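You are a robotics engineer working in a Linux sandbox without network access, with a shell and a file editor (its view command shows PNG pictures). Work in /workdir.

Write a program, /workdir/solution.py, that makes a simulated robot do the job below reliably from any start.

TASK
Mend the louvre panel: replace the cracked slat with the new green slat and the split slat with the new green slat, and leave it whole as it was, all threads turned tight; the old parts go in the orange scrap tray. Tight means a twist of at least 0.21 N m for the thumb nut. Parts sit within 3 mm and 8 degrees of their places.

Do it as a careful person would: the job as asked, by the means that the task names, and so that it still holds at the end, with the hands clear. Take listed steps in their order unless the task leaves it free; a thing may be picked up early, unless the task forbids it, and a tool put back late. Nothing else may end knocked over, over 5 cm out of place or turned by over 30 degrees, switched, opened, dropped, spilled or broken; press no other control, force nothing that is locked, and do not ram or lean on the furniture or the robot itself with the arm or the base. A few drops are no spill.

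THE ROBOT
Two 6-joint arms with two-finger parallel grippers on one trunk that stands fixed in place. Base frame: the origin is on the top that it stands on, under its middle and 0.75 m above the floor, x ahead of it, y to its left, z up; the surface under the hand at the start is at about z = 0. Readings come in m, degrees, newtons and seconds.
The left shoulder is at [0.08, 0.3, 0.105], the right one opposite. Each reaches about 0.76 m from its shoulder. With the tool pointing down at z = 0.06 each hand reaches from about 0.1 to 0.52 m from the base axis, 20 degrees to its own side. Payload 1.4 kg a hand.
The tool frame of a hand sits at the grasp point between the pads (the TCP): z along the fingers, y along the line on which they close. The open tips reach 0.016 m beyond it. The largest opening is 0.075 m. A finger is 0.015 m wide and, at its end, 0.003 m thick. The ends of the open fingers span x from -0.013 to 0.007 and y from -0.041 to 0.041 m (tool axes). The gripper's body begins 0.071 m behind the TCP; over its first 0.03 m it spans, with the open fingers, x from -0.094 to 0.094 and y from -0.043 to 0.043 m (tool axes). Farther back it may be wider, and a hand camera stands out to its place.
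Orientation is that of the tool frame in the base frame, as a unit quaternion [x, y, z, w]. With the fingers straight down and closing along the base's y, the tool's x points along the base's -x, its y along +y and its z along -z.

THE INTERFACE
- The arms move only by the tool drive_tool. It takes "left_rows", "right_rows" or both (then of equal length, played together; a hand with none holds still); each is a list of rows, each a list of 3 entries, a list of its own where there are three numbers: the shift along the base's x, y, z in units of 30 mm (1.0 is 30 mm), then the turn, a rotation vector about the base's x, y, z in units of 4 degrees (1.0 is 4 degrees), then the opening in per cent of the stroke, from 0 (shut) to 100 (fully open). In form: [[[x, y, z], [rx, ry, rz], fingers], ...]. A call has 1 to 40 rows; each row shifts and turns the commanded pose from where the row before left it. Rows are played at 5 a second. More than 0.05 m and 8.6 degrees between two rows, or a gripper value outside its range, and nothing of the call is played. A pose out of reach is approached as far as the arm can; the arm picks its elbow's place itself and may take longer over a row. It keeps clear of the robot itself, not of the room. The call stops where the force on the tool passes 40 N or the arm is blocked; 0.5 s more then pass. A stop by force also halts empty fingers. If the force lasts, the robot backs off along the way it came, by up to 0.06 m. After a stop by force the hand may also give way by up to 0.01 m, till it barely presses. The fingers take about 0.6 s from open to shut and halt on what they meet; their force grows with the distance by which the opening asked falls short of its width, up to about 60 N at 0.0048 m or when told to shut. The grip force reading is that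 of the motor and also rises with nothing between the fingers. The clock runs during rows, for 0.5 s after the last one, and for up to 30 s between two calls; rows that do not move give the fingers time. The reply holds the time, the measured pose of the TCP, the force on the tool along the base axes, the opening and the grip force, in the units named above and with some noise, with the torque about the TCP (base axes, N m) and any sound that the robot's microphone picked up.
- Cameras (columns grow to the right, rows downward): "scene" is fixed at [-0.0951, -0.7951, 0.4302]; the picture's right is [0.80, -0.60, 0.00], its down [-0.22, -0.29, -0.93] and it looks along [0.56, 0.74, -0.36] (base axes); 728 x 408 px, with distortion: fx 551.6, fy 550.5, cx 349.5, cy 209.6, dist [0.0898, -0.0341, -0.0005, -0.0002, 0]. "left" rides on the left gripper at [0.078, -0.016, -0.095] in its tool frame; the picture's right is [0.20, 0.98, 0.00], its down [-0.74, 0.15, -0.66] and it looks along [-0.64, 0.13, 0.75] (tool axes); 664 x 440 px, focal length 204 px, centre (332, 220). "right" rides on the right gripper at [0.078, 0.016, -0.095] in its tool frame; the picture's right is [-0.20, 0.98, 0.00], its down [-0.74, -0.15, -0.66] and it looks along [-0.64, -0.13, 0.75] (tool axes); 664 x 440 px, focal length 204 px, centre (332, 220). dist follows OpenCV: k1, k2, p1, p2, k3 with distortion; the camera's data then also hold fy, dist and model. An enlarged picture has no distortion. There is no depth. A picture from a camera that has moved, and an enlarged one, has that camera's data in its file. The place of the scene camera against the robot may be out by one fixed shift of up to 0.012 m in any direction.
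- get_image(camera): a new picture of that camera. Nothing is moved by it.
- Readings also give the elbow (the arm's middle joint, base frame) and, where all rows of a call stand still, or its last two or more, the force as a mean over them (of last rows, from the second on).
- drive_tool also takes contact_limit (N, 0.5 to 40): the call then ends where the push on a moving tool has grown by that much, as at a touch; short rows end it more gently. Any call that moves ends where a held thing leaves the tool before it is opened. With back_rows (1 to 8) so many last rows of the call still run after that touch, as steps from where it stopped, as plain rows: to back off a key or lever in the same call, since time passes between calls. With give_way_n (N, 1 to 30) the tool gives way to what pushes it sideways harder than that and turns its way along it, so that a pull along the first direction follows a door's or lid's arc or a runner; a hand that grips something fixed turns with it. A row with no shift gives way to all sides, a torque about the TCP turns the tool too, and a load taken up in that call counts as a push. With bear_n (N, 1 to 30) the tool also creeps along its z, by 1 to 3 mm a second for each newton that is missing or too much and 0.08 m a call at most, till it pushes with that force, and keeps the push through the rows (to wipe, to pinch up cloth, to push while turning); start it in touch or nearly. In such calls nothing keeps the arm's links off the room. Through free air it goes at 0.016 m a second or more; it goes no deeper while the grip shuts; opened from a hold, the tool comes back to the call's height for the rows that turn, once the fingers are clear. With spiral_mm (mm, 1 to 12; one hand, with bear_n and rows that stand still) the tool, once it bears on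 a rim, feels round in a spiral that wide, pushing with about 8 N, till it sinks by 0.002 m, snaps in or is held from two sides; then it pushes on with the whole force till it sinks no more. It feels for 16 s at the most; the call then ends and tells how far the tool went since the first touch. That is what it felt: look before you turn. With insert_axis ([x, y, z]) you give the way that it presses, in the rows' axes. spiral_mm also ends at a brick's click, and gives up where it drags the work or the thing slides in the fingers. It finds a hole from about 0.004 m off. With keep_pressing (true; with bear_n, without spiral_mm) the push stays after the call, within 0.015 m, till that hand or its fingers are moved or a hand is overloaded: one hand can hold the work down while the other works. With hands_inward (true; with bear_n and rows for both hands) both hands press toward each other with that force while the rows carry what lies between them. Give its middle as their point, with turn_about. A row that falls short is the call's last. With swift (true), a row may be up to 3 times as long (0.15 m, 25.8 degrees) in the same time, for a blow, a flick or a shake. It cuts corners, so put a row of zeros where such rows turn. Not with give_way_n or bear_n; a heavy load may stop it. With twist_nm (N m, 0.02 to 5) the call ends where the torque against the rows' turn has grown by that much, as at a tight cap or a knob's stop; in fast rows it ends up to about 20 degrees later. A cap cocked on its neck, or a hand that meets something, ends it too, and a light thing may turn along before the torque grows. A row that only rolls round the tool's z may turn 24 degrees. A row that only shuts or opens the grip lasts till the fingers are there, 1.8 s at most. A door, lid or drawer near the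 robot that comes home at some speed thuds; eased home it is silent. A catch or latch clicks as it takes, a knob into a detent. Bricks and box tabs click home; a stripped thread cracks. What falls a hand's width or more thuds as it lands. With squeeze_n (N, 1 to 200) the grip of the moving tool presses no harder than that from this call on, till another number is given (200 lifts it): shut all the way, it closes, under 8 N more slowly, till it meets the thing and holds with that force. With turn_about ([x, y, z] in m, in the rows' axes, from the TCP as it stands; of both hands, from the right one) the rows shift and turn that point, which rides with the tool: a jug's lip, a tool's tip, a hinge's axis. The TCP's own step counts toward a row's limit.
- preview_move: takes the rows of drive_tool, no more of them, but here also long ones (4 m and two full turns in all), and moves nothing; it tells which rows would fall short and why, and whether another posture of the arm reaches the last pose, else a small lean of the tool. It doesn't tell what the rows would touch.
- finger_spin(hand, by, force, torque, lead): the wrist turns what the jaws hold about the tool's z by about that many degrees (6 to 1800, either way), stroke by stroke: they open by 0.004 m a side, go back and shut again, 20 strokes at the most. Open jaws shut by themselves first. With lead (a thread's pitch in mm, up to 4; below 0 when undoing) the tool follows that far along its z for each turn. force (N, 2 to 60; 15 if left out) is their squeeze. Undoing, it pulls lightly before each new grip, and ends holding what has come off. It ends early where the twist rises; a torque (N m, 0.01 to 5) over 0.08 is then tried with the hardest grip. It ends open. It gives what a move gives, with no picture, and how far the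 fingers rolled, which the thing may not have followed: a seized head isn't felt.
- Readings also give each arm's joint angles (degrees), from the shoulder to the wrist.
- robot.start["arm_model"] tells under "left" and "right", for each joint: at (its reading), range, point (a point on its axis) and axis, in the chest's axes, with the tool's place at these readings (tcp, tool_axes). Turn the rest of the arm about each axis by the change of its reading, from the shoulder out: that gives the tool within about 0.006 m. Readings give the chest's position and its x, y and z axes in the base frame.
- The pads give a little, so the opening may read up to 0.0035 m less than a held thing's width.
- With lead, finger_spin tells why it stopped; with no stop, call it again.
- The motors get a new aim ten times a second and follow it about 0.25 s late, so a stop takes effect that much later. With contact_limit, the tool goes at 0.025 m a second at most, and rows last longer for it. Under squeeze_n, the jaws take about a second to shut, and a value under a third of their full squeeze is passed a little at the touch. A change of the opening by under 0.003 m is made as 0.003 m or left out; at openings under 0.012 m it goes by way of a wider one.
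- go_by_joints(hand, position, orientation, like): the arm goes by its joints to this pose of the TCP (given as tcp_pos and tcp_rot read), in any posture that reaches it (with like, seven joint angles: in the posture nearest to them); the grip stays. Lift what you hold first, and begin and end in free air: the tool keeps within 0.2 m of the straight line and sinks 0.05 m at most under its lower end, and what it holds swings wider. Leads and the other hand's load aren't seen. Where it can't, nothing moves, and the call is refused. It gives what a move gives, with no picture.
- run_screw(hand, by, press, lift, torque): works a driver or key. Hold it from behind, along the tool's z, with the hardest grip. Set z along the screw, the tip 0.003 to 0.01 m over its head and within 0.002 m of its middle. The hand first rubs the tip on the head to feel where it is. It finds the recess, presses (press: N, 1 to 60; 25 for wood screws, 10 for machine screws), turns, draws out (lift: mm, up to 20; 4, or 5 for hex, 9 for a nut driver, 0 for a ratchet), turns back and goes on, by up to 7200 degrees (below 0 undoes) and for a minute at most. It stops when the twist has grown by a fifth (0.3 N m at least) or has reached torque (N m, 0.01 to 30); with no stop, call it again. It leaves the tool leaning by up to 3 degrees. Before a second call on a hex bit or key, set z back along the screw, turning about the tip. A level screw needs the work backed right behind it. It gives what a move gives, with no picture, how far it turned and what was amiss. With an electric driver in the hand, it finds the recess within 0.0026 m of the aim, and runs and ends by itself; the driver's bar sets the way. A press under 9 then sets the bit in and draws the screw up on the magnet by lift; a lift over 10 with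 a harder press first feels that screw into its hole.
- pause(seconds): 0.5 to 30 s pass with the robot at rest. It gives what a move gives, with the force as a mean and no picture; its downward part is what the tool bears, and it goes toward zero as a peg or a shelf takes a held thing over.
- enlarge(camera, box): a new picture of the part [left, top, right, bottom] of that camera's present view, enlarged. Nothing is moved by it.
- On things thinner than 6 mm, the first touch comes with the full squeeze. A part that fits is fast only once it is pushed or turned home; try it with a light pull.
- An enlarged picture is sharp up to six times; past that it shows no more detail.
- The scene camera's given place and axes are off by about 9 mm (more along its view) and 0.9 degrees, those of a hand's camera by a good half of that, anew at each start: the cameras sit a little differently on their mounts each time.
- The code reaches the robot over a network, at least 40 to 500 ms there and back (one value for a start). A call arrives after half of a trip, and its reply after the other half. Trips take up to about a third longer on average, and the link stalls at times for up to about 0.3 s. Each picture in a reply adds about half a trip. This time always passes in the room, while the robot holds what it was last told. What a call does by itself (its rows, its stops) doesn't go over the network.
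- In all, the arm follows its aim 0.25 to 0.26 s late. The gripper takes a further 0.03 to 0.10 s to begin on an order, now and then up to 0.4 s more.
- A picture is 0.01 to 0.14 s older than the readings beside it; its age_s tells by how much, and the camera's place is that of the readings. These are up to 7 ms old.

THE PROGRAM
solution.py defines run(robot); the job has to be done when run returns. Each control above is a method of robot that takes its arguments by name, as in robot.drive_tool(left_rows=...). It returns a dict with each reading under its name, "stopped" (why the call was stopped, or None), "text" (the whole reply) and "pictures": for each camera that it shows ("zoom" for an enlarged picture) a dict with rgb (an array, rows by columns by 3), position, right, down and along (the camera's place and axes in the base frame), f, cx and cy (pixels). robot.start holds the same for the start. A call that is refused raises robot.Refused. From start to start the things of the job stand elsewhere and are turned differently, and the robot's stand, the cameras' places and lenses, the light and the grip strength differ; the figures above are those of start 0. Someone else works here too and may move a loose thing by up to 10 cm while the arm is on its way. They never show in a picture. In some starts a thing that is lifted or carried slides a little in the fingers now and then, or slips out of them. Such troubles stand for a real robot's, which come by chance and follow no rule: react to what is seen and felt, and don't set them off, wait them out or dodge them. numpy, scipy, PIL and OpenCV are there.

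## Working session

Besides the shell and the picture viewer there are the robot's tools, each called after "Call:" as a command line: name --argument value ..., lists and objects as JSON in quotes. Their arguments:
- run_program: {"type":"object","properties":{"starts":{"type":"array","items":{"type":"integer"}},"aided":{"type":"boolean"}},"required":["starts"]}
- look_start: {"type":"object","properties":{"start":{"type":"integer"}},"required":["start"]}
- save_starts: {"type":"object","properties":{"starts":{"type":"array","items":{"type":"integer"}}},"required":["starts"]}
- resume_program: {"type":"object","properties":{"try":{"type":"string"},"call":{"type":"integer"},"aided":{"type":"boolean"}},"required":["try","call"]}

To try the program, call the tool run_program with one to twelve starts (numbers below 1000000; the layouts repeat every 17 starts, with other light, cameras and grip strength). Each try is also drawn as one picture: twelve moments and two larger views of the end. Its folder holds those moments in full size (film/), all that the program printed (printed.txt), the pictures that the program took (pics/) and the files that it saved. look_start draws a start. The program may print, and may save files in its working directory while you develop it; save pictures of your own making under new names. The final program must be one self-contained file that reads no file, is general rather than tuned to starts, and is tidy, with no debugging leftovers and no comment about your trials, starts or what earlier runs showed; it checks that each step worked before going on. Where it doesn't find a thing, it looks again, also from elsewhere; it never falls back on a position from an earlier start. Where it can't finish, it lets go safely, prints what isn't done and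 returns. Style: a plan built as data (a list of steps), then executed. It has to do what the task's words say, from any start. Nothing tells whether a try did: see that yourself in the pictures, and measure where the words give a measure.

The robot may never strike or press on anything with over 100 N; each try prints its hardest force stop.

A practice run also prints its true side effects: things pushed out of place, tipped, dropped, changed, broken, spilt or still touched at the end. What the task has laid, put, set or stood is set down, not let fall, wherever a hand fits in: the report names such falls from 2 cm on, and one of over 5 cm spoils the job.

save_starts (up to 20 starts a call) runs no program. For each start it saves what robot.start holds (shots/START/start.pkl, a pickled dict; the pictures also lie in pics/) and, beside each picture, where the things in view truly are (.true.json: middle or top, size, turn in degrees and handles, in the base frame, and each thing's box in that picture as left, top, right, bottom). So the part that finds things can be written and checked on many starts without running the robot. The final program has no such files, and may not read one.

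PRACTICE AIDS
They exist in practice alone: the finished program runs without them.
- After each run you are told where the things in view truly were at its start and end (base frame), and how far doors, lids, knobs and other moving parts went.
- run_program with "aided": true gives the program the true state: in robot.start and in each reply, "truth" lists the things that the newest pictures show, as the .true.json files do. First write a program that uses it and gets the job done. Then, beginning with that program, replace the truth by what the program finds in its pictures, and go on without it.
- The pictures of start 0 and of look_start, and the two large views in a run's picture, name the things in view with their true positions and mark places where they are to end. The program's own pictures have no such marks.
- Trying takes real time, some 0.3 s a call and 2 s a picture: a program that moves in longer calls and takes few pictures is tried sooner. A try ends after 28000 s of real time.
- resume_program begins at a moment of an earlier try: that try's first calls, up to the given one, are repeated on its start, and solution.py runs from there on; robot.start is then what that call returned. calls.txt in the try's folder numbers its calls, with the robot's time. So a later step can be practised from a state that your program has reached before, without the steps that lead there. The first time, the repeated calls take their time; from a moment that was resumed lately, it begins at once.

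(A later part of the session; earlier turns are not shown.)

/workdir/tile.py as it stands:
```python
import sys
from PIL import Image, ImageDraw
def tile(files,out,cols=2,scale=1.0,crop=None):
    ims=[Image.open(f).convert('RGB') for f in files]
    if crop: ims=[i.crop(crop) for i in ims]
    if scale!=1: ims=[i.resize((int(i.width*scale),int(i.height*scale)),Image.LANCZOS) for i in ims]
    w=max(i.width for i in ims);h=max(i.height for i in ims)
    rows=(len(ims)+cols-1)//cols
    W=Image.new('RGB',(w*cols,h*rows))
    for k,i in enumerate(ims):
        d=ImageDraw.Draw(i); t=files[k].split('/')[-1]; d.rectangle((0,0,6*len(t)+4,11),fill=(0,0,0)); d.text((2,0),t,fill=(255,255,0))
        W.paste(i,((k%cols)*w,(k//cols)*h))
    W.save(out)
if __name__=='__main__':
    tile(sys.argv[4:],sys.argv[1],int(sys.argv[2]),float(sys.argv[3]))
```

```bash
cd /workdir; ls runs/004_start5 | head -50 | tr '\n' ' '; head -8 runs/004_start5/printed.txt; python3 - <<'EOF'
import pickle,glob
for f in sorted(glob.glob('runs/004_start5/shot*.pkl')):
    p=pickle.load(open(f,'rb'))
    print(f[-7:-4],[t['centre'] for t in (p['truth'] or []) if 'frame' in t['name']],end='; ')
EOF
python3 tile.py tmp/a.png 4 0.55 $(ls runs/004_start5/pics/*_right.png | tail -24)
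```

```text
calls.txt film film.png pics printed.txt shot000.pkl shot001.pkl shot002.pkl shot003.pkl shot004.pkl shot005.pkl shot006.pkl shot007.pkl shot008.pkl shot009.pkl shot010.pkl shot011.pkl shot012.pkl shot013.pkl shot014.pkl shot015.pkl shot016.pkl shot017.pkl shot018.pkl shot019.pkl shot020.pkl shot021.pkl shot022.pkl shot023.pkl shot024.pkl shot025.pkl shot026.pkl shot027.pkl shot028.pkl shot029.pkl shot030.pkl shot031.pkl solution.py (0, -0.05, 0.14) 0 0 0 [1.64 0.37] [13.5, 9.6, 0.0, 90.9, 79.5, 89.7, 22.4] [0.77, -0.23, 0.28]
(-0.03, 0, 0.16) 0 0 0 [2.04 0.37] [24.3, 8.8, 0.0, 87.2, 84.2, 89.9, 33.7] [-0.34, -0.68, -0.27]
   ! right hand out of reach, approached as far as the arm can: row 2 (row 2: joint 4 at its end (1 is at the shoulder); short by 0.011 m and 0.0 degrees)
   ! right hand out of reach, approached as far as the arm can: row 1 (row 1: joint 4 at its end (1 is at the shoulder); short by 0.012 m and 0.0 degrees)
   ! right hand out of reach, approached as far as the arm can: row 1 (row 1: joint 4 at its end (1 is at the shoulder); short by 0.011 m and 0.0 degrees)
(-0.03, 0, 0.2) 0 0 0 [22.73  0.42] [24.4, 9.2, 0.0, 82.7, 87.8, 89.9, 33.4] [-0.51, -0.5, -0.64]
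(-0.09, 0, 0.15) 0 0 0 [0.77 0.35] [31.7, -1.6, 0.0, 100.6, 81.1, 90.2, 40.6] [0.07, -0.04, 0.31]
(-0.09, 0, 0.1) 0 0 0 [1.97 0.48] [31.8, -1.6, 0.0, 111.5, 69.9, 90.2, 40.7] [-0.19, 0.31, 0.48]
000 [[0.33, -0.169, 0.025]]; 001 [[0.33, -0.169, 0.025]]; 002 [[0.33, -0.169, 0.025]]; 003 [[0.33, -0.169, 0.025]]; 004 [[0.33, -0.169, 0.025]]; 005 [[0.33, -0.169, 0.025]]; 006 [[0.33, -0.169, 0.025]]; 007 [[0.33, -0.169, 0.025]]; 008 [[0.33, -0.169, 0.025]]; 009 [[0.33, -0.169, 0.025]]; 010 [[0.33, -0.169, 0.025]]; 011 [[0.33, -0.169, 0.025]]; 012 [[0.33, -0.169, 0.025]]; 013 [[0.33, -0.169, 0.025]]; 014 [[0.33, -0.169, 0.025]]; 015 [[0.33, -0.169, 0.025]]; 016 [[0.33, -0.169, 0.025]]; 017 [[0.33, -0.169, 0.025]]; 018 [[0.33, -0.169, 0.025]]; 019 [[0.33, -0.169, 0.025]]; 020 [[0.33, -0.169, 0.025]]; 021 [[0.33, -0.169, 0.025]]; 022 [[0.33, -0.169, 0.025]]; 023 [[0.33, -0.169, 0.025]]; 024 [[0.33, -0.171, 0.025]]; 025 [[0.33, -0.171, 0.025]]; 026 [[0.33, -0.171, 0.025]]; 027 [[0.33, -0.171, 0.025]]; 028 [[0.33, -0.171, 0.025]]; 029 [[0.33, -0.171, 0.025]]; 030 [[0.33, -0.171, 0.025]]; 031 [[0.33, -0.171, 0.025]]; 
```

View /workdir/tmp/a.png

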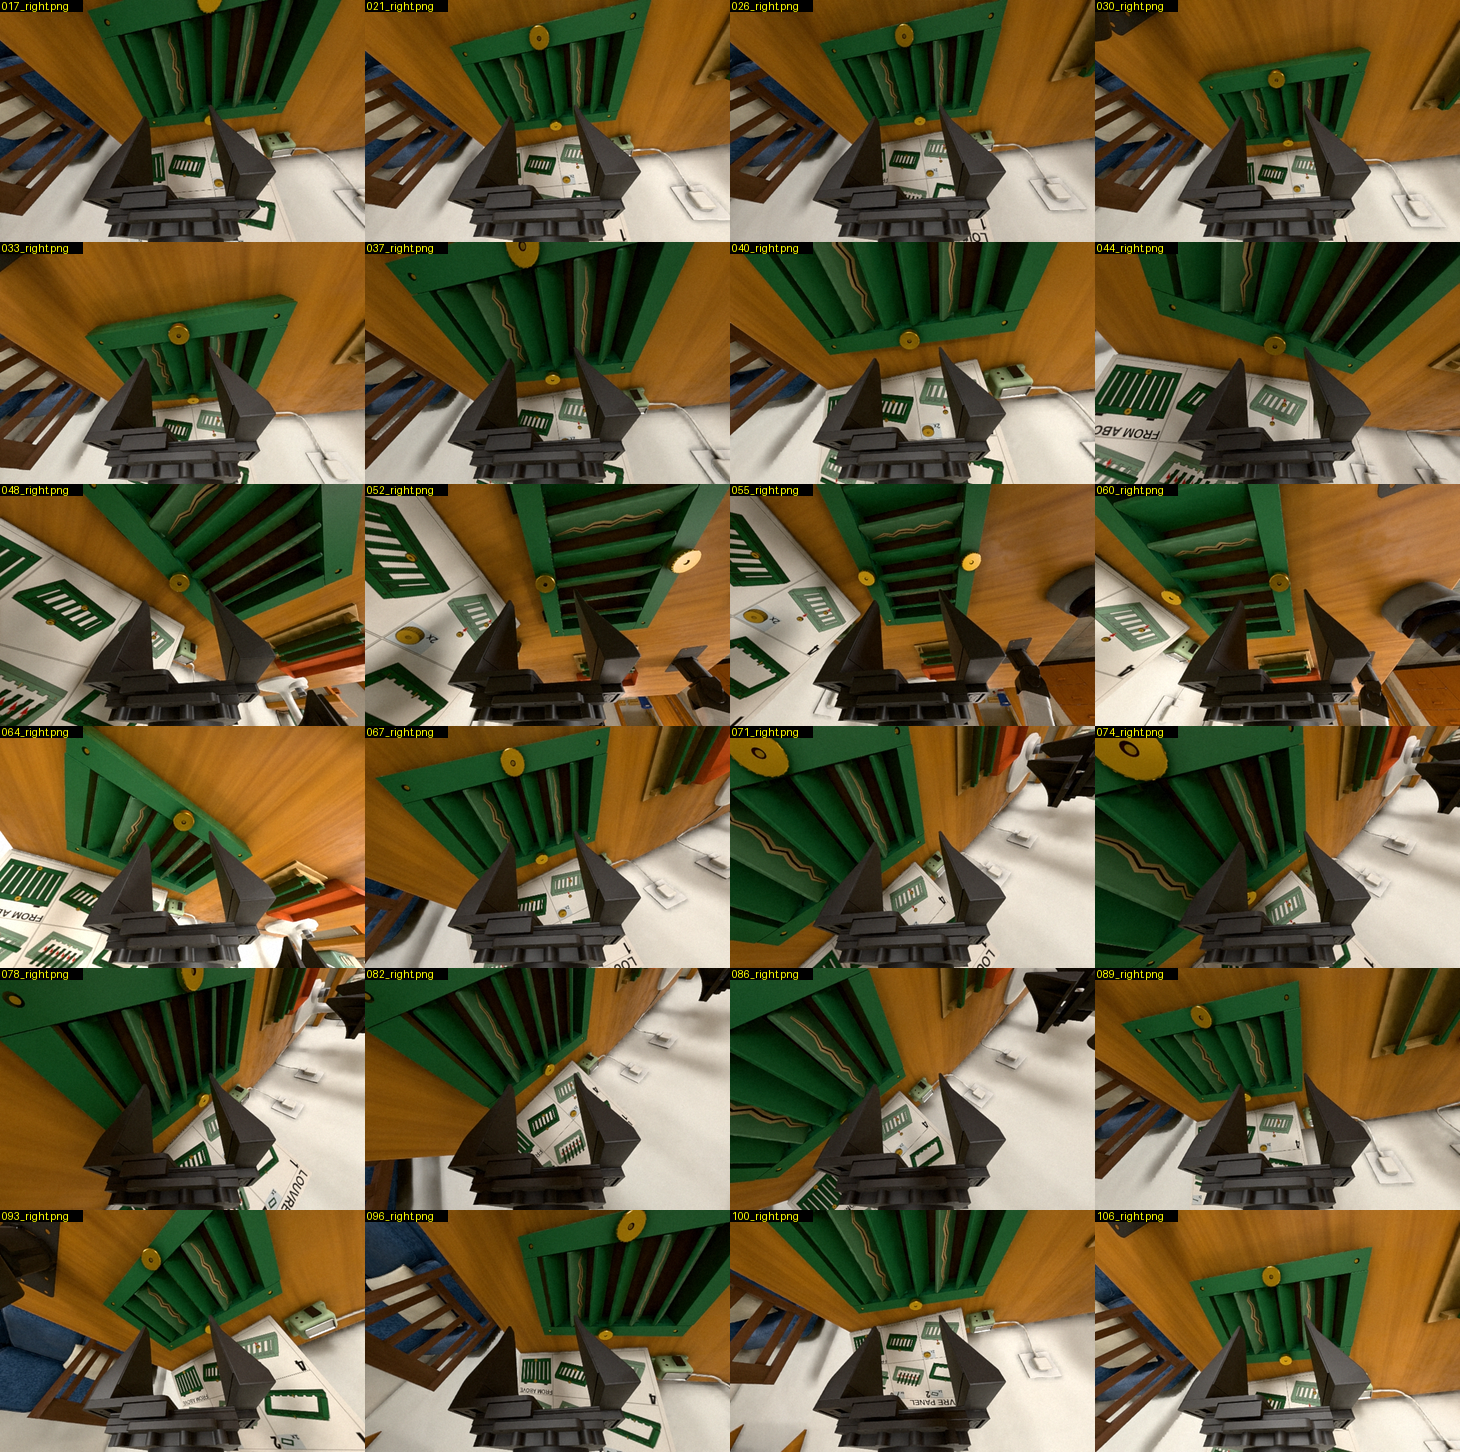

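```bash
cd /workdir; cat > dev/vis.py <<'EOF'
import numpy as np, cv2, pickle
from scipy.spatial.transform import Rotation as Rot
np.set_printoptions(precision=4,suppress=True,linewidth=170)
def rv(v): return Rot.from_rotvec(v).as_matrix()
def tf(p=(0,0,0),R=None):
    T=np.eye(4);T[:3,3]=p
    if R is not None: T[:3,:3]=R
    return T
def inv(T):
    return tf(-T[:3,:3].T@T[:3,3],T[:3,:3].T)
def app(T,P): return np.asarray(P)@T[:3,:3].T+T[:3,3]
def ex(v): return tf(v[:3],rv(v[3:]))
def lg(T): return np.r_[T[:3,3],Rot.from_matrix(T[:3,:3]).as_rotvec()]
def rz(d): return rv([0,0,np.radians(d)])
def rx(d): return rv([np.radians(d),0,0])
def load(f):
    p=pickle.load(open(f,'rb'))
    p['rgb']=cv2.imdecode(np.frombuffer(p['png'],np.uint8),1)[...,::-1].copy()
    return p
def camT(p): return tf(p['position'],Rot.from_matrix(np.array([p['right'],p['down'],p['along']]).T).as_matrix())
def toolT(p,h=None):
    h=h or p['cam']; r=p['read']; return tf(r[h+'_tcp_pos'],Rot.from_quat(r[h+'_tcp_rot']).as_matrix())
def proj(p,P): return P[...,:2]/np.maximum(P[...,2:],1e-4)*p['f']+[p['cx'],p['cy']]
class Solid:
    """convex prism: 2D polygon (ccw) extruded from lo to hi along local z, placed by T"""
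    def __init__(s,poly,lo,hi,T=np.eye(4),round=False,tag='',edges=True):
        poly=np.array(poly,float);n=len(poly);s.tag=tag
        V=app(T,np.r_[np.c_[poly,np.full(n,lo)],np.c_[poly,np.full(n,hi)]]);s.V=V
        d=np.roll(poly,-1,0)-poly; N=np.c_[d[:,1],-d[:,0],np.zeros(n)];N/=np.linalg.norm(N,axis=1)[:,None]
        N=np.r_[N,[[0,0,-1],[0,0,1]]]@T[:3,:3].T
        s.N=N; s.D=np.einsum('ij,ij->i',N,np.r_[V[:n],V[:1],V[n:n+1]])
        E=[]
        for i in range(n):
            j=(i+1)%n
            E+=[(i,j,i,n,0),(n+i,n+j,i,n+1,0),(j,n+j,i,j,round)]
        s.E=np.array(E,int) if edges else np.zeros((0,5),int)
def box(x,y,z,T=np.eye(4),**k):
    x=sorted(x);y=sorted(y);z=sorted(z)
    return Solid([(x[0],y[0]),(x[1],y[0]),(x[1],y[1]),(x[0],y[1])],z[0],z[1],T,**k)
def cyl(c,r,z,T=np.eye(4),n=16,**k):
    a=np.arange(n)*2*np.pi/n
    return Solid(np.c_[c[0]+r*np.cos(a),c[1]+r*np.sin(a)],z[0],z[1],T,round=True,**k)
def hidden(solids,eye,P,eps=3e-4):
    d=P-eye;L=np.linalg.norm(d,axis=1);out=np.zeros(len(P),bool)
    for s in solids:
        den=d@s.N.T; num=s.D-1e-4-s.N@eye
        t=num/np.where(np.abs(den)<1e-12,1e-12,den)
        t0=np.where(den<0,t,0).max(1);t1=np.where(den>=0,t,9).min(1)
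        out|=(t0<t1)&(t0<1-eps/L)&(t1>0)
    return out
def samples(solids,C,p,step=5,occ=()):
    """C: model->camera. returns points, tangents, solid idx, edge idx, silhouette flag"""
    eye=inv(C)[:3,3];P=[];Tn=[];I=[]
    for k,s in enumerate(solids):
        fr=s.N@eye>s.D
        for e,(a,b,f,g,rd) in enumerate(s.E):
            if not(fr[f] or fr[g]) or (rd and fr[f]==fr[g]): continue
            A,B=s.V[a],s.V[b];L=np.linalg.norm(B-A)
            dist=np.linalg.norm((A+B)/2-eye)
            n=int(np.clip(round(L/dist*p['f']/step),1,80));u=(np.arange(n)+.5)/n
            P.append(A+u[:,None]*(B-A));Tn.append(np.tile((B-A)/L,(n,1)));I.append(np.tile([k,e,fr[f]!=fr[g]],(n,1)))
    P=np.vstack(P);Tn=np.vstack(Tn);I=np.vstack(I)
    Q=app(C,P);uv=proj(p,Q);H,W=p['rgb'].shape[:2]
    ok=(Q[:,2]>0.02)&(uv[:,0]>3)&(uv[:,0]<W-4)&(uv[:,1]>3)&(uv[:,1]<H-4)
    P,Tn,I=P[ok],Tn[ok],I[ok]
    ok=~hidden(list(solids)+list(occ),eye,P)
    return P[ok],Tn[ok],I[ok]
def draw(p,solids,C,sc=2,im=None,col=(255,255,255),step=2):
    if im is None: im=cv2.resize(p['rgb'],None,fx=sc,fy=sc,interpolation=cv2.INTER_CUBIC)
    P,_,I=samples(solids,C,p,step)
    for u,v in (proj(p,app(C,P))+OFF+.5)*sc-.5:
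        im[int(round(v)),int(round(u))]=col
    return im
OFF=-0.5
def save(f,im): cv2.imwrite(f,im[...,::-1])
def truthT(p,name='green louvre frame'):
    t=[t for t in p['truth'] if t['name']==name and 'centre' in t][0]
    return tf([*t['centre'][:2],0],rz(t['yaw']+90))
EOF
cat > dev/t1.py <<'EOF'
import sys; sys.path.insert(0,'dev')
from vis import *
def frame():
    S=[]
    for s in(-1,1):
        S+=[box((s*.074,s*.104),(-.15,.15),(0,.027)),box((s*.0745,s*.1035),(-.148,.148),(.027,.037)),box((-.074,.074),(s*.125,s*.15),(0,.037)),cyl((s*.089,0),.014,(.043,.051))]
    for i in range(6):
        T=tf((0,-.1+.04*i,.021),rx(40))
        S.append(box((-.073,.073),(-.003,.003),(-.022,.022),T))
    return S
ims=[]
for r,k in ((5,9),(5,14),(0,9),(0,18)):
    p=load(f'runs/004_start{r}/shot{k:03d}.pkl')
    F=truthT(p)@tf((-.0055,0,0))
    ims.append(draw(p,frame(),inv(camT(p))@F,sc=1,step=1))
    print(lg(inv(toolT(p))@camT(p)),p['f'],p['cx'],p['cy'])
save('tmp/a.png',np.vstack([np.hstack(ims[:2]),np.hstack(ims[2:])]))
EOF
python3 dev/t1.py
```

```text
[ 0.0779  0.0158 -0.0954 -0.5142 -0.6339  1.6896] 204.1 332.0 220.0
[ 0.0776  0.0154 -0.0957 -0.5127 -0.6311  1.6909] 204.1 332.0 220.0
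[ 0.0779  0.0155 -0.0955 -0.5138 -0.6316  1.6888] 204.1 332.0 220.0
[ 0.0779  0.0154 -0.095  -0.5167 -0.6329  1.6897] 204.1 332.0 220.0
```

View /workdir/tmp/a.png

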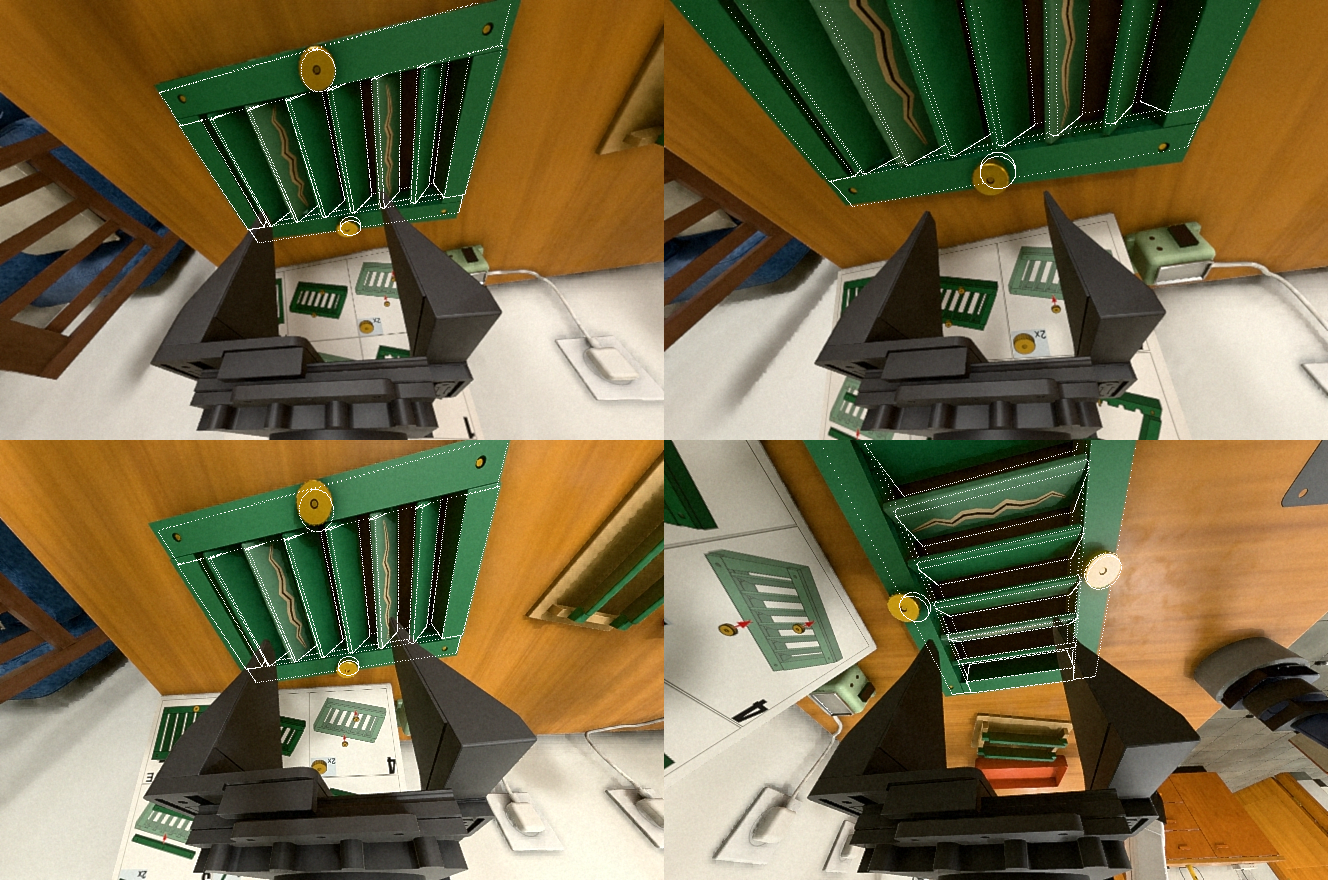

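```bash
cd /workdir; python3 tile.py tmp/a.png 2 1 $(ls runs/004_start5/pics/*_zoom.png | sed -n '1p;3p') $(ls runs/004_start0/pics/*_zoom.png| sed -n '1p;3p'); python3 - <<'EOF'
import sys; sys.path.insert(0,'dev')
from vis import *
for r in (5,0):
  for k in range(8):
    p=load(f'runs/004_start{r}/shot{k:03d}.pkl'); print(p['f'],p['cx'],p['cy'],p['read']['right_opening'],lg(inv(toolT(p))@camT(p)))
import glob
for s in range(17):
    d=pickle.load(open(f'shots/{s}/start.pkl','rb'))
    print(s,[(d['pictures'][c]['f'],d['pictures'][c]['cx'],d['pictures'][c]['rgb'].shape,d['pictures'][c].get('dist')) for c in('left','right')], lg(inv(toolT({'read':d},'right'))@camT(d['pictures']['right'])),lg(inv(toolT({'read':d},'left'))@camT(d['pictures']['left'])))
EOF
```

```text
204.1 332.0 220.0 0.0749 [ 0.0782  0.0158 -0.0951 -0.5145 -0.633   1.6882]
675.3 305.5 231.6 0.0749 [ 0.0782  0.0158 -0.0951 -0.5145 -0.633   1.6882]
204.1 332.0 220.0 0.05 [ 0.0782  0.0159 -0.0951 -0.5142 -0.6335  1.6899]
675.3 305.5 231.6 0.05 [ 0.0782  0.0159 -0.0951 -0.5142 -0.6335  1.6899]
204.1 332.0 220.0 0.0301 [ 0.0782  0.0159 -0.0951 -0.5142 -0.6335  1.6897]
675.3 305.5 231.6 0.0301 [ 0.0782  0.0159 -0.0951 -0.5142 -0.6335  1.6897]
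204.1 332.0 220.0 0.0119 [ 0.0782  0.0159 -0.0951 -0.5143 -0.6334  1.6896]
675.3 305.5 231.6 0.0119 [ 0.0782  0.0159 -0.0951 -0.5143 -0.6334  1.6896]
204.1 332.0 220.0 0.0751 [ 0.0782  0.0155 -0.0951 -0.5153 -0.6335  1.6897]
675.3 305.5 231.6 0.0751 [ 0.0782  0.0155 -0.0951 -0.5153 -0.6335  1.6897]
204.1 332.0 220.0 0.0499 [ 0.0782  0.0155 -0.0951 -0.5155 -0.6334  1.6894]
675.3 305.5 231.6 0.0499 [ 0.0782  0.0155 -0.0951 -0.5155 -0.6334  1.6894]
204.1 332.0 220.0 0.0299 [ 0.0782  0.0155 -0.0951 -0.5155 -0.6333  1.6891]
675.3 305.5 231.6 0.0299 [ 0.0782  0.0155 -0.0951 -0.5155 -0.6333  1.6891]
204.1 332.0 220.0 0.0119 [ 0.0782  0.0155 -0.0951 -0.5156 -0.6332  1.689 ]
675.3 305.5 231.6 0.0119 [ 0.0782  0.0155 -0.0951 -0.5156 -0.6332  1.689 ]
0 [(204.1, 332.0, (440, 664, 3), None), (204.1, 332.0, (440, 664, 3), None)] [ 0.0782  0.0155 -0.0951 -0.5153 -0.6335  1.6897] [ 0.078  -0.016  -0.0961 -0.5993 -0.4875  1.3034]
1 [(204.1, 332.0, (440, 664, 3), None), (204.1, 332.0, (440, 664, 3), None)] [ 0.0776  0.0155 -0.0954 -0.5145 -0.6336  1.6922] [ 0.0781 -0.0163 -0.096  -0.5992 -0.4896  1.3034]
2 [(204.1, 332.0, (440, 664, 3), None), (204.1, 332.0, (440, 664, 3), None)] [ 0.0778  0.0156 -0.0951 -0.5128 -0.6338  1.6897] [ 0.0781 -0.0163 -0.0957 -0.5992 -0.4883  1.3046]
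3 [(204.1, 332.0, (440, 664, 3), None), (204.1, 332.0, (440, 664, 3), None)] [ 0.0777  0.0155 -0.0952 -0.5148 -0.6314  1.6905] [ 0.0777 -0.0162 -0.0962 -0.6001 -0.4856  1.3033]
4 [(204.1, 332.0, (440, 664, 3), None), (204.1, 332.0, (440, 664, 3), None)] [ 0.0781  0.0156 -0.0954 -0.514  -0.6326  1.6889] [ 0.0782 -0.0162 -0.0959 -0.5997 -0.4884  1.3037]
5 [(204.1, 332.0, (440, 664, 3), None), (204.1, 332.0, (440, 664, 3), None)] [ 0.0782  0.0158 -0.0951 -0.5145 -0.633   1.6882] [ 0.078  -0.0164 -0.096  -0.5993 -0.4876  1.3041]
6 [(204.1, 332.0, (440, 664, 3), None), (204.1, 332.0, (440, 664, 3), None)] [ 0.0778  0.0153 -0.0952 -0.5145 -0.6329  1.6864] [ 0.0783 -0.0161 -0.0956 -0.5996 -0.4878  1.3002]
7 [(204.1, 332.0, (440, 664, 3), None), (204.1, 332.0, (440, 664, 3), None)] [ 0.0777  0.0154 -0.0953 -0.5142 -0.6325  1.6898] [ 0.0781 -0.0162 -0.0958 -0.6005 -0.4872  1.305 ]
8 [(204.1, 332.0, (440, 664, 3), None), (204.1, 332.0, (440, 664, 3), None)] [ 0.0778  0.0155 -0.0953 -0.5171 -0.6337  1.687 ] [ 0.078  -0.0161 -0.0961 -0.5996 -0.4883  1.3016]
9 [(204.1, 332.0, (440, 664, 3), None), (204.1, 332.0, (440, 664, 3), None)] [ 0.0782  0.0157 -0.0952 -0.5167 -0.634   1.6925] [ 0.078  -0.0163 -0.096  -0.5999 -0.4889  1.3039]
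10 [(204.1, 332.0, (440, 664, 3), None), (204.1, 332.0, (440, 664, 3), None)] [ 0.0779  0.0154 -0.0951 -0.5124 -0.6335  1.688 ] [ 0.0779 -0.0164 -0.096  -0.599  -0.487   1.3033]
11 [(204.1, 332.0, (440, 664, 3), None), (204.1, 332.0, (440, 664, 3), None)] [ 0.0777  0.0156 -0.0952 -0.5158 -0.6332  1.6919] [ 0.0783 -0.016  -0.0958 -0.6009 -0.4886  1.3038]
12 [(204.1, 332.0, (440, 664, 3), None), (204.1, 332.0, (440, 664, 3), None)] [ 0.078   0.0156 -0.0952 -0.5148 -0.6337  1.6901] [ 0.0781 -0.0165 -0.0958 -0.5998 -0.4899  1.3039]
13 [(204.1, 332.0, (440, 664, 3), None), (204.1, 332.0, (440, 664, 3), None)] [ 0.0783  0.0153 -0.0952 -0.5161 -0.632   1.6886] [ 0.0782 -0.0161 -0.096  -0.6019 -0.4873  1.3022]
14 [(204.1, 332.0, (440, 664, 3), None), (204.1, 332.0, (440, 664, 3), None)] [ 0.0777  0.0155 -0.0953 -0.516  -0.633   1.6914] [ 0.0782 -0.016  -0.0961 -0.5997 -0.4878  1.3051]
15 [(204.1, 332.0, (440, 664, 3), None), (204.1, 332.0, (440, 664, 3), None)] [ 0.078   0.0153 -0.0951 -0.5139 -0.634   1.691 ] [ 0.0779 -0.0162 -0.0957 -0.6001 -0.4876  1.3056]
16 [(204.1, 332.0, (440, 664, 3), None), (204.1, 332.0, (440, 664, 3), None)] [ 0.0777  0.0159 -0.0952 -0.5156 -0.6337  1.6895] [ 0.0778 -0.0162 -0.0959 -0.6019 -0.4865  1.3038]
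```

View /workdir/tmp/a.png

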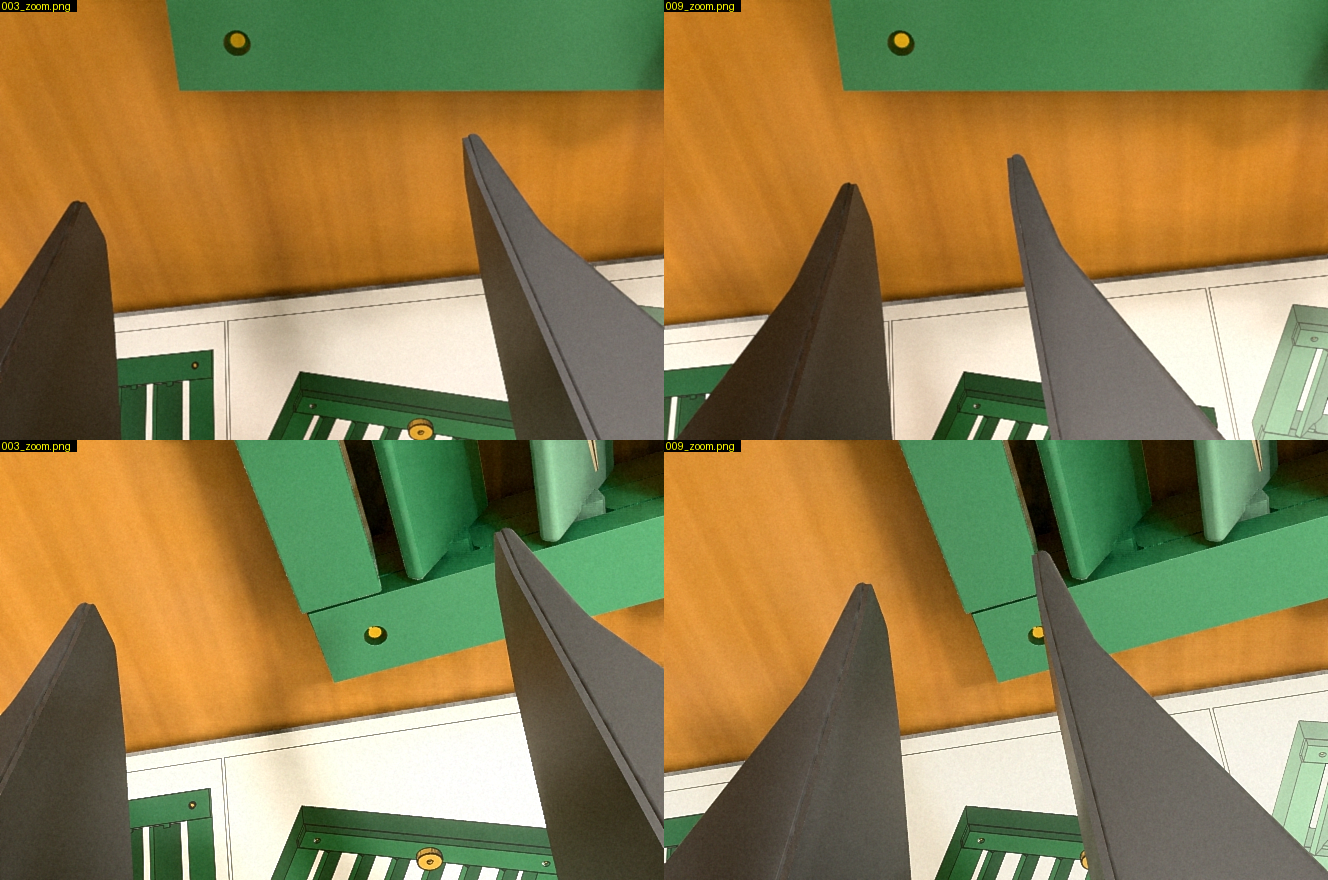

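```bash
cd /workdir; cat > dev/fit.py <<'EOF'
from vis import *
from scipy.spatial import ConvexHull
GREEN,BRASS,OTHER,HAND=1,2,3,4
class Hull:
    def __init__(s,pts,tag=HAND):
        s.V=np.array(pts,float);eq=np.unique(ConvexHull(s.V).equations.round(9),axis=0)
        s.N=eq[:,:3];s.D=-eq[:,3];s.E=np.zeros((0,5),int);s.tag=tag
def moved(s,T):
    import copy
    o=copy.copy(s);o.V=app(T,s.V);o.N=s.N@T[:3,:3].T;o.D=s.D+o.N@T[:3,3];return o
def hand(opening):
    h=opening/2;S=[]
    for s in(-1,1):
        pts=[(x,s*(h+y),z) for xs,ys,z in(((-.011,.011),(-.002,.005),.018),((-.060,.014),(-.002,.016),-.035),((-.09,.016),(-.002,.032),-.062)) for x in xs for y in ys]
        S.append(Hull(pts))
    S.append(Hull([(x,y,z) for x in(-.04,.035) for y in(-.075,.075) for z in(-.058,-.2)]))
    return S
def cast(solids,eye,d):
    best=np.full(len(d),np.inf);who=np.full(len(d),-1);nrm=np.zeros((len(d),3))
    for k,s in enumerate(solids):
        den=d@s.N.T;den[np.abs(den)<1e-12]=1e-12
        t=(s.D-s.N@eye)/den
        tin=np.where(den<0,t,-1);f=tin.argmax(1);t0=tin.max(1);t1=np.where(den>0,t,9).min(1)
        m=(t0<t1)&(t0>0)&(t0<best)
        best[m]=t0[m];who[m]=k;nrm[m]=s.N[f[m]]
    return best,who,nrm
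def project(p,C,P,Tn):
    Q=app(C,P);uv=proj(p,Q);t=Tn@C[:3,:3].T
    d=t[:,:2]*Q[:,2:]-Q[:,:2]*t[:,2:];d/=np.linalg.norm(d,axis=1)[:,None]+1e-12
    return Q,uv,np.c_[d[:,1],-d[:,0]]
def edges(solids,occ,C,p,step=5):
    Ci=inv(C);eye=Ci[:3,3];P=[];Tn=[];I=[]
    for k,s in enumerate(solids):
        fr=s.N@eye>s.D
        for e,(a,b,f,g,rd) in enumerate(s.E):
            if not(fr[f] or fr[g]) or (rd and fr[f]==fr[g]): continue
            A,B=s.V[a],s.V[b];L=np.linalg.norm(B-A)
            dist=np.linalg.norm((A+B)/2-eye)
            n=int(np.clip(round(L/dist*p['f']/step),1,150));u=(np.arange(n)+.5)/n
            P.append(A+u[:,None]*(B-A));Tn.append(np.tile((B-A)/L,(n,1)));I.append(np.c_[np.tile([k,a,b],(n,1)),u])
    P=np.vstack(P);Tn=np.vstack(Tn);I=np.vstack(I)
    Q,uv,n=project(p,C,P,Tn);H,W=p['rgb'].shape[:2]
    ok=(Q[:,2]>0.02)&(uv[:,0]>4)&(uv[:,0]<W-4)&(uv[:,1]>4)&(uv[:,1]<H-4)
    P,Tn,I,Q,uv,n=[a[ok] for a in(P,Tn,I,Q,uv,n)]
    al=list(solids)+list(occ);tags=np.array([s.tag for s in al]+[0])
    side=[]
    for sg in(-1,1):
        d=np.c_[(uv+sg*n*0.8-[p['cx'],p['cy']])/p['f'],np.ones(len(P))]@C[:3,:3]
        side.append(cast(al,eye,d))
    (ta,wa,na),(tb,wb,nb)=side
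    tol=0.0015+4*Q[:,2]/p['f']
    k=I[:,0].astype(int)
    own=(wa==k)|(wb==k)
    seen=own&(np.minimum(ta,tb)>Q[:,2]-tol)&(tags[wa]!=HAND)&(tags[wb]!=HAND)
    with np.errstate(invalid='ignore'):
        real=(np.abs(ta-tb)>tol)|((na*nb).sum(1)<0.85)|(tags[wa]!=tags[wb])
    pol=(tags[wb]==GREEN).astype(int)-(tags[wa]==GREEN)
    out=(wa<0)|(wb<0)
    ok=seen&real
    return dict(P=P[ok],T=Tn[ok],I=I[ok],pol=pol[ok],out=out[ok])
def prep(p):
    if 'img' not in p: p['img']=cv2.GaussianBlur(p['rgb'].astype('f4'),(0,0),0.7)
    return p['img']
def measure(p,uv,n,pol,reach,K=3):
    img=prep(p);s=np.arange(-reach-1.5,reach+1.51,0.5);t=np.c_[-n[:,1],n[:,0]]
    prof=0
    for a in(-1.5,0,1.5):
        g=(uv-.5+a*t)[:,None]+s[None,:,None]*n[:,None]
        prof=prof+cv2.remap(img,g.astype('f4'),None,cv2.INTER_LINEAR,borderMode=cv2.BORDER_REPLICATE)/3
    grad=prof[:,2:]-prof[:,:-2];lum=prof[:,1:-1].mean(2)
    mag=np.linalg.norm(grad,axis=2)
    gr=(prof[...,1]-prof[...,0])/(prof[...,1]+prof[...,0]+20)
    pad=np.pad(gr,((0,0),(3,3)),mode='edge');dg=(pad[:,8:]-pad[:,:-8])*pol[:,None]
    m=mag[:,1:-1];peak=(m>mag[:,:-2])&(m>=mag[:,2:])
    off=s[2:-2]+0.25*(mag[:,2:]-mag[:,:-2])/(2*m-mag[:,:-2]-mag[:,2:]+1e-6)*peak
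    st=np.clip((m/(np.sqrt(lum[:,1:-1]+10))-0.2)/0.8,0,1)
    st=np.where(pol[:,None]!=0,st*np.clip(dg[:,1:-1]/0.2,0,1),st*0.6)*peak
    idx=np.argsort(-st-1e-4*m*peak,axis=1)[:,:K]
    return np.take_along_axis(off,idx,1),np.take_along_axis(st,idx,1)
def fit(p,solids,C,occ_cam=(),reaches=(12,5,2.5),sig=(.02,.02,.02,.1,.1,.1),C0=None,step=5,ret=False):
    C0=C if C0 is None else C0
    Wp=np.diag(1/np.array(sig)**2)
    for reach in reaches:
        Ci=inv(C);E=edges(solids,[moved(o,Ci) for o in occ_cam],C,p,step)
        if reach>6: E={k:v[E['pol']!=0] for k,v in E.items()}
        P=E['P']
        if len(P)<8: return C,0,None
        Q,uv,n=project(p,C,P,E['T']);off,st=measure(p,uv,n,E['pol'],reach)
        for sg in np.geomspace(reach*.7,max(reach*.15,.6),6):
            Q=app(C,P);cur=((proj(p,Q)-uv)*n).sum(1);r=off-cur[:,None]
            w=st/(1+(r/sg)**2)**2;j=w.argmax(1);a=np.arange(len(P));r=r[a,j];w=w[a,j]
            g=np.c_[n,-(n*Q[:,:2]).sum(1)/Q[:,2]]*(p['f']/Q[:,2:])@C[:3,:3]
            J=np.c_[g,np.cross(P,g)]
            Hm=J.T@(J*w[:,None])/max(sg,1.5)**2
            x=np.linalg.solve(Hm+Wp,J.T@(w*r)/max(sg,1.5)**2-Wp@lg(inv(C0)@C))
            C=C@ex(x)
    good=(np.abs(r)<1)&(st[a,j]>0.15);po=E['pol']!=0
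    q=(good[po].mean() if po.any() else 0,good[~po].mean() if (~po).any() else 0,po.sum(),(~po).sum(),np.sqrt((w*r*r).sum()/(w.sum()+1e-9)))
    if ret: return C,q,Hm,dict(E,uv=uv+n*(off[a,j])[:,None],n=n,w=w,r=r,good=good)
    return C,q,Hm
MOUNT={'right':ex(np.array([0.0779,0.0155,-0.09525,-0.5148,-0.6332,1.6897])),'left':ex(np.array([0.07805,-0.0162,-0.0959,-0.6001,-0.4878,1.3035]))}
def hand_cam(p,M=None):
    M=MOUNT[p['cam']] if M is None else M
    return [moved(s,inv(M)) for s in hand(p['read'][p['cam']+'_opening'])]
def show(p,solids,C,occ_cam=(),sc=2,im=None,step=1.5,col=None):
    if im is None: im=cv2.resize(p['rgb'],None,fx=sc,fy=sc,interpolation=cv2.INTER_CUBIC)
    Ci=inv(C);E=edges(solids,[moved(o,Ci) for o in occ_cam],C,p,step)
    for (u,v),po in zip(proj(p,app(C,E['P']))*sc-.5,E['pol']):
        im[int(round(v)),int(round(u))]=col or ((255,255,255) if po else (255,0,255))
    return im
def grid(ims,cols):
    ims=list(ims)
    while len(ims)%cols: ims.append(ims[0]*0)
    return np.vstack([np.hstack(ims[i:i+cols]) for i in range(0,len(ims),cols)])
EOF
cat > dev/t2.py <<'EOF'
import sys,time; sys.path.insert(0,'dev')
from fit import *
D0=dict(xo=.104,xi=.074,so=.1035,si=.0745,sl=.148,yl=.15,yi=.125,ze=.037,nx=.089,nr=.014,nz=.043,nt=.051,pl=.073,pt=.003,pw=.022,pa=40.,py=0.,pz=.021,zr=.027,pitch=.04)
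def frame(D):
    S=[]
    globals().update(D)
    for s in(-1,1):
        S+=[box((s*xi,s*xo),(-yl,yl),(0,zr),tag=GREEN),box((s*si,s*so),(-sl,sl),(zr,.037),tag=GREEN),box((-xi,xi),(s*yi,s*yl),(0,ze),tag=GREEN),cyl((s*nx,0),nr,(nz,nt),tag=BRASS,n=32)]
    for i in range(6):
        T=tf((0,py+pitch*(i-2.5),pz),rx(pa))
        S.append(box((-pl,pl),(-pt,pt),(-pw,pw),T,tag=GREEN))
    return S
if __name__=='__main__':
  S=frame(D0);data=[]
  for r in (5,0):
    for k in range(8,32):
        p=load(f'runs/004_start{r}/shot{k:03d}.pkl')
        if not any('frame' in t['name'] for t in p['truth']): continue
        F=truthT(p)@tf((-.0055,0,0));C0=inv(camT(p))@F
        t=time.time();C,q,H,E=fit(p,S,C0,hand_cam(p),reaches=(20,10,4,2.5),ret=True)
        d=lg(inv(camT(p))@F@inv(C))
        print(r,k,(d[:3]*1000).round(1),np.degrees(d[3:]).round(2),np.round(q,2),round(time.time()-t,2))
        data.append((r,k,C,E,{k:v for k,v in p.items() if k not in('rgb','img','png')}))
  pickle.dump(data,open('tmp/fits.pkl','wb'))
  from scipy.optimize import least_squares
  keys=[k for k in D0 if k not in('pitch','zr')];sc=np.array([1 if k=='pa' else .001 for k in keys])
  use=[d for d in data if d[3]['good'][d[3]['pol']!=0].mean()>.5]
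  def res(D,Cs):
      S=frame(D);out=[]
      for (r,k,_,E,p),C in zip(use,Cs):
          I=E['I'];P=np.array([S[int(k)].V[int(a)]*(1-u)+S[int(k)].V[int(b)]*u for k,a,b,u in I])
          out.append(((proj(p,app(C,P))-E['uv'])*E['n']).sum(1)*np.sqrt(E['w']))
      return out
  D=dict(D0)
  for it in range(4):
      Cs=[d[2] for d in use];r0=res(D,Cs)
      JD=[np.array(x).T for x in zip(*[[a-b for a,b in zip(res({**D,k:D[k]+s*.1},Cs),r0)] for k,s in zip(keys,sc)])]
      JC=[np.array(x).T for x in zip(*[[a-b for a,b in zip(res(D,[C@ex(np.eye(6)[i]*1e-4) for C in Cs]),r0)] for i in range(6)])]
      A=np.eye(len(keys))*.01;b=np.zeros(len(keys))
      for jd,jc,r in zip(JD,JC,r0):
          jd=jd*10;jd=jd-jc@np.linalg.lstsq(jc,jd,rcond=None)[0];A+=jd.T@jd;b-=jd.T@r
      x=np.linalg.solve(A,b)
      for k,s,v in zip(keys,sc,x): D[k]+=s*v
      print({k:round(float(v/(1 if k=='pa' else .001)),2) for k,v in D.items()})
      S=frame(D);new=[]
      for r,k,C,E,pp in use:
          p=load(f'runs/004_start{r}/shot{k:03d}.pkl');C,q,H,E=fit(p,S,C,hand_cam(p),reaches=(3,2.5),ret=True);new.append((r,k,C,E,pp))
      use=new;print(np.mean([d[3]['good'].mean() for d in use]))
  pickle.dump((D,use),open('tmp/fits2.pkl','wb'))
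EOF
python3 dev/t2.py
```

```text
5 8 [ 4.2 -3.8  3. ] [-0.18  0.21 -2.21] [  0.73   0.81 428.   421.     0.38] 0.08
5 9 [ 3.4 -5.2  2.5] [-1.05  0.18 -1.94] [  0.83   0.76 324.   437.     0.36] 0.08
5 10 [ 3.2 -4.5  2.4] [-0.87  0.25 -1.93] [  0.85   0.77 303.   424.     0.34] 0.08
5 11 [ 3.8 -7.9  2.4] [-1.86  0.18 -2.05] [  0.97   0.71 236.   354.     0.27] 0.07
5 12 [ 4.4 -8.1  2.9] [-1.98  0.14 -2.18] [  0.92   0.81 242.   256.     0.25] 0.08
5 13 [ 5.5 -7.   1.6] [-1.47  0.16 -2.2 ] [  0.68   0.67 466.   468.     0.35] 0.08
5 14 [ 6.  -8.3  0.1] [-0.94  0.2  -2.41] [  0.82   0.67 252.   385.     0.3 ] 0.07
5 15 [ 5.6 -5.1  0.2] [-0.04 -0.11 -2.3 ] [  0.79   0.78 310.   338.     0.3 ] 0.07
5 16 [ 5.5 -5.8  1.8] [-0.01  0.   -1.92] [  0.82   0.69 300.   372.     0.34] 0.07
5 17 [ 4.8 -2.9  1.8] [ 1.12  0.33 -1.64] [  0.82   0.65 337.   330.     0.35] 0.07
5 18 [ 4.  -2.5  1.5] [ 1.2   0.13 -2.03] [  0.8    0.78 368.   335.     0.29] 0.07
5 19 [ 2.8 -3.6  1.6] [ 0.86 -0.05 -2.66] [  0.86   0.75 324.   327.     0.34] 0.07
5 20 [ 4.4 -5.3  1.8] [-0.59 -0.36 -2.76] [  0.87   0.74 232.   314.     0.3 ] 0.07
5 21 [ 4.8 -6.7  2.3] [-0.58 -0.16 -2.34] [  0.85   0.72 410.   392.     0.35] 0.08
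5 22 [ 0.5 -5.7  4.1] [-0.5   0.44 -1.16] [  0.78   0.7  356.   274.     0.3 ] 0.07
5 23 [ 1.8 -7.   4.8] [-0.21  0.59 -1.35] [  0.64   0.75 356.   292.     0.35] 0.08
5 24 [ 5.1 -4.6  2.9] [ 0.5  -0.18 -2.09] [  0.61   0.78 446.   408.     0.32] 0.08
5 25 [ 3.6 -4.1  3.1] [ 0.49 -0.32 -1.65] [  0.85   0.79 362.   345.     0.31] 0.07
5 26 [-0.4 -2.3  4.3] [-0.14  0.46 -0.44] [  0.93   0.61 210.   243.     0.29] 0.07
5 27 [ 8.4 -9.5  5.7] [-1.78 -0.68 -2.69] [  0.76   0.7  263.   381.     0.37] 0.07
5 28 [ 6.6 -6.9  3.2] [-1.38  0.3  -2.28] [  0.7    0.73 326.   411.     0.34] 0.07
5 29 [ 3.6 -4.1  3.4] [-0.71  0.62 -2.12] [  0.87   0.65 359.   331.     0.36] 0.07
5 30 [ 1.7 -7.9 -0.9] [-1.39  0.52 -2.08] [  0.86   0.74 259.   436.     0.31] 0.06
5 31 [ 4.3 -8.   2.5] [-2.2   0.2  -2.19] [  0.91   0.75 279.   248.     0.33] 0.07
0 8 [-3.4  7.  11. ] [ 1.99  1.7  -0.01] [  0.74   0.67 388.   442.     0.38] 0.07
0 9 [-0.2  7.7  9.7] [ 1.97  0.76 -0.27] [  0.82   0.73 363.   377.     0.38] 0.07
0 10 [-0.5  7.8  9.8] [ 2.13  0.87 -0.4 ] [  0.83   0.7  356.   382.     0.4 ] 0.07
0 11 [-2.2  4.6  8. ] [ 1.21  0.79 -0.25] [  0.93   0.73 243.   324.     0.28] 0.07
0 12 [-0.9  4.6  8.3] [ 1.25  0.72 -0.45] [  0.91   0.85 248.   252.     0.27] 0.08
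0 13 [-2.1  6.6  9. ] [ 2.11  1.43 -0.53] [  0.76   0.65 339.   568.     0.38] 0.08
0 14 [-2.2  4.7  7.7] [ 1.71  1.29 -0.32] [  0.78   0.75 245.   362.     0.29] 0.06
0 15 [-3.6  2.4  8. ] [1.33 1.56 0.37] [  0.71   0.75 319.   333.     0.29] 0.07
0 16 [-3.2 -4.1  9. ] [-0.51  1.85  0.78] [  0.83   0.71 284.   348.     0.38] 0.06
0 17 [ 1.2 -4.   6.9] [-0.73  1.03  0.5 ] [  0.61   0.77 398.   257.     0.37] 0.06
0 18 [-0.4 -4.8  8.7] [-0.75  1.63  0.33] [  0.83   0.73 361.   336.     0.37] 0.07
0 19 [-1.5 -1.9  8.9] [0.12 1.64 0.48] [  0.8    0.76 344.   306.     0.29] 0.07
0 20 [-3.4  1.5  7.2] [0.62 1.66 0.06] [  0.74   0.8  275.   313.     0.31] 0.08
0 21 [2.5 5.6 8. ] [ 1.34  0.54 -0.34] [  0.63   0.77 453.   369.     0.36] 0.08
0 22 [-5.3  9.2  7.6] [1.58 1.54 1.32] [  0.92   0.77 280.   371.     0.32] 0.07
0 23 [-5.6  4.3  4.7] [1.34 2.09 1.49] [  0.66   0.55 277.   394.     0.34] 0.07
0 24 [1.4 2.8 5.8] [-0.07  1.26  0.53] [  0.64   0.56 360.   544.     0.35] 0.08
0 25 [0.3 5.6 8. ] [1.21 1.34 0.6 ] [  0.78   0.73 343.   358.     0.3 ] 0.07
0 26 [-6.4 10.9  7.9] [2.1  0.93 1.39] [  0.92   0.61 223.   238.     0.28] 0.07
0 27 [ 1.5  6.4 11.2] [ 1.9  -0.15 -1.  ] [  0.83   0.73 252.   401.     0.33] 0.07
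0 28 [4.2 7.3 9.2] [ 2.09 -0.03 -1.38] [  0.61   0.74 408.   363.     0.31] 0.08
0 29 [-1.6  5.6 10.5] [1.74 1.89 0.1 ] [  0.72   0.67 414.   319.     0.33] 0.08
0 30 [-5.   2.6  6.5] [ 1.58  1.29 -0.39] [  0.86   0.74 255.   431.     0.31] 0.07
0 31 [-0.5  4.9  8.1] [ 0.92  1.01 -0.19] [  0.85   0.59 325.   328.     0.33] 0.08
{'xo': 104.23, 'xi': 74.19, 'so': 103.73, 'si': 74.68, 'sl': 148.02, 'yl': 149.93, 'yi': 124.67, 'ze': 36.71, 'nx': 89.22, 'nr': 14.01, 'nz': 42.7, 'nt': 50.76, 'pl': 73.13, 'pt': 2.94, 'pw': 21.9, 'pa': 39.65, 'py': -0.03, 'pz': 20.83, 'zr': 27.0, 'pitch': 40.0}
0.7886770439516674
{'xo': 104.42, 'xi': 74.38, 'so': 103.9, 'si': 74.85, 'sl': 147.84, 'yl': 149.75, 'yi': 124.41, 'ze': 36.55, 'nx': 89.42, 'nr': 14.06, 'nz': 42.58, 'nt': 50.58, 'pl': 73.23, 'pt': 2.89, 'pw': 21.73, 'pa': 39.49, 'py': -0.03, 'pz': 20.73, 'zr': 27.0, 'pitch': 40.0}
0.8009463636787227
{'xo': 104.58, 'xi': 74.55, 'so': 104.05, 'si': 75.02, 'sl': 147.67, 'yl': 149.62, 'yi': 124.26, 'ze': 36.49, 'nx': 89.6, 'nr': 14.11, 'nz': 42.58, 'nt': 50.48, 'pl': 73.31, 'pt': 2.88, 'pw': 21.5, 'pa': 39.45, 'py': -0.06, 'pz': 20.75, 'zr': 27.0, 'pitch': 40.0}
0.8132870843918821
{'xo': 104.68, 'xi': 74.66, 'so': 104.15, 'si': 75.13, 'sl': 147.59, 'yl': 149.56, 'yi': 124.2, 'ze': 36.48, 'nx': 89.73, 'nr': 14.15, 'nz': 42.61, 'nt': 50.4, 'pl': 73.37, 'pt': 2.91, 'pw': 21.36, 'pa': 39.37, 'py': -0.06, 'pz': 20.76, 'zr': 27.0, 'pitch': 40.0}
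0.822148944011583
```

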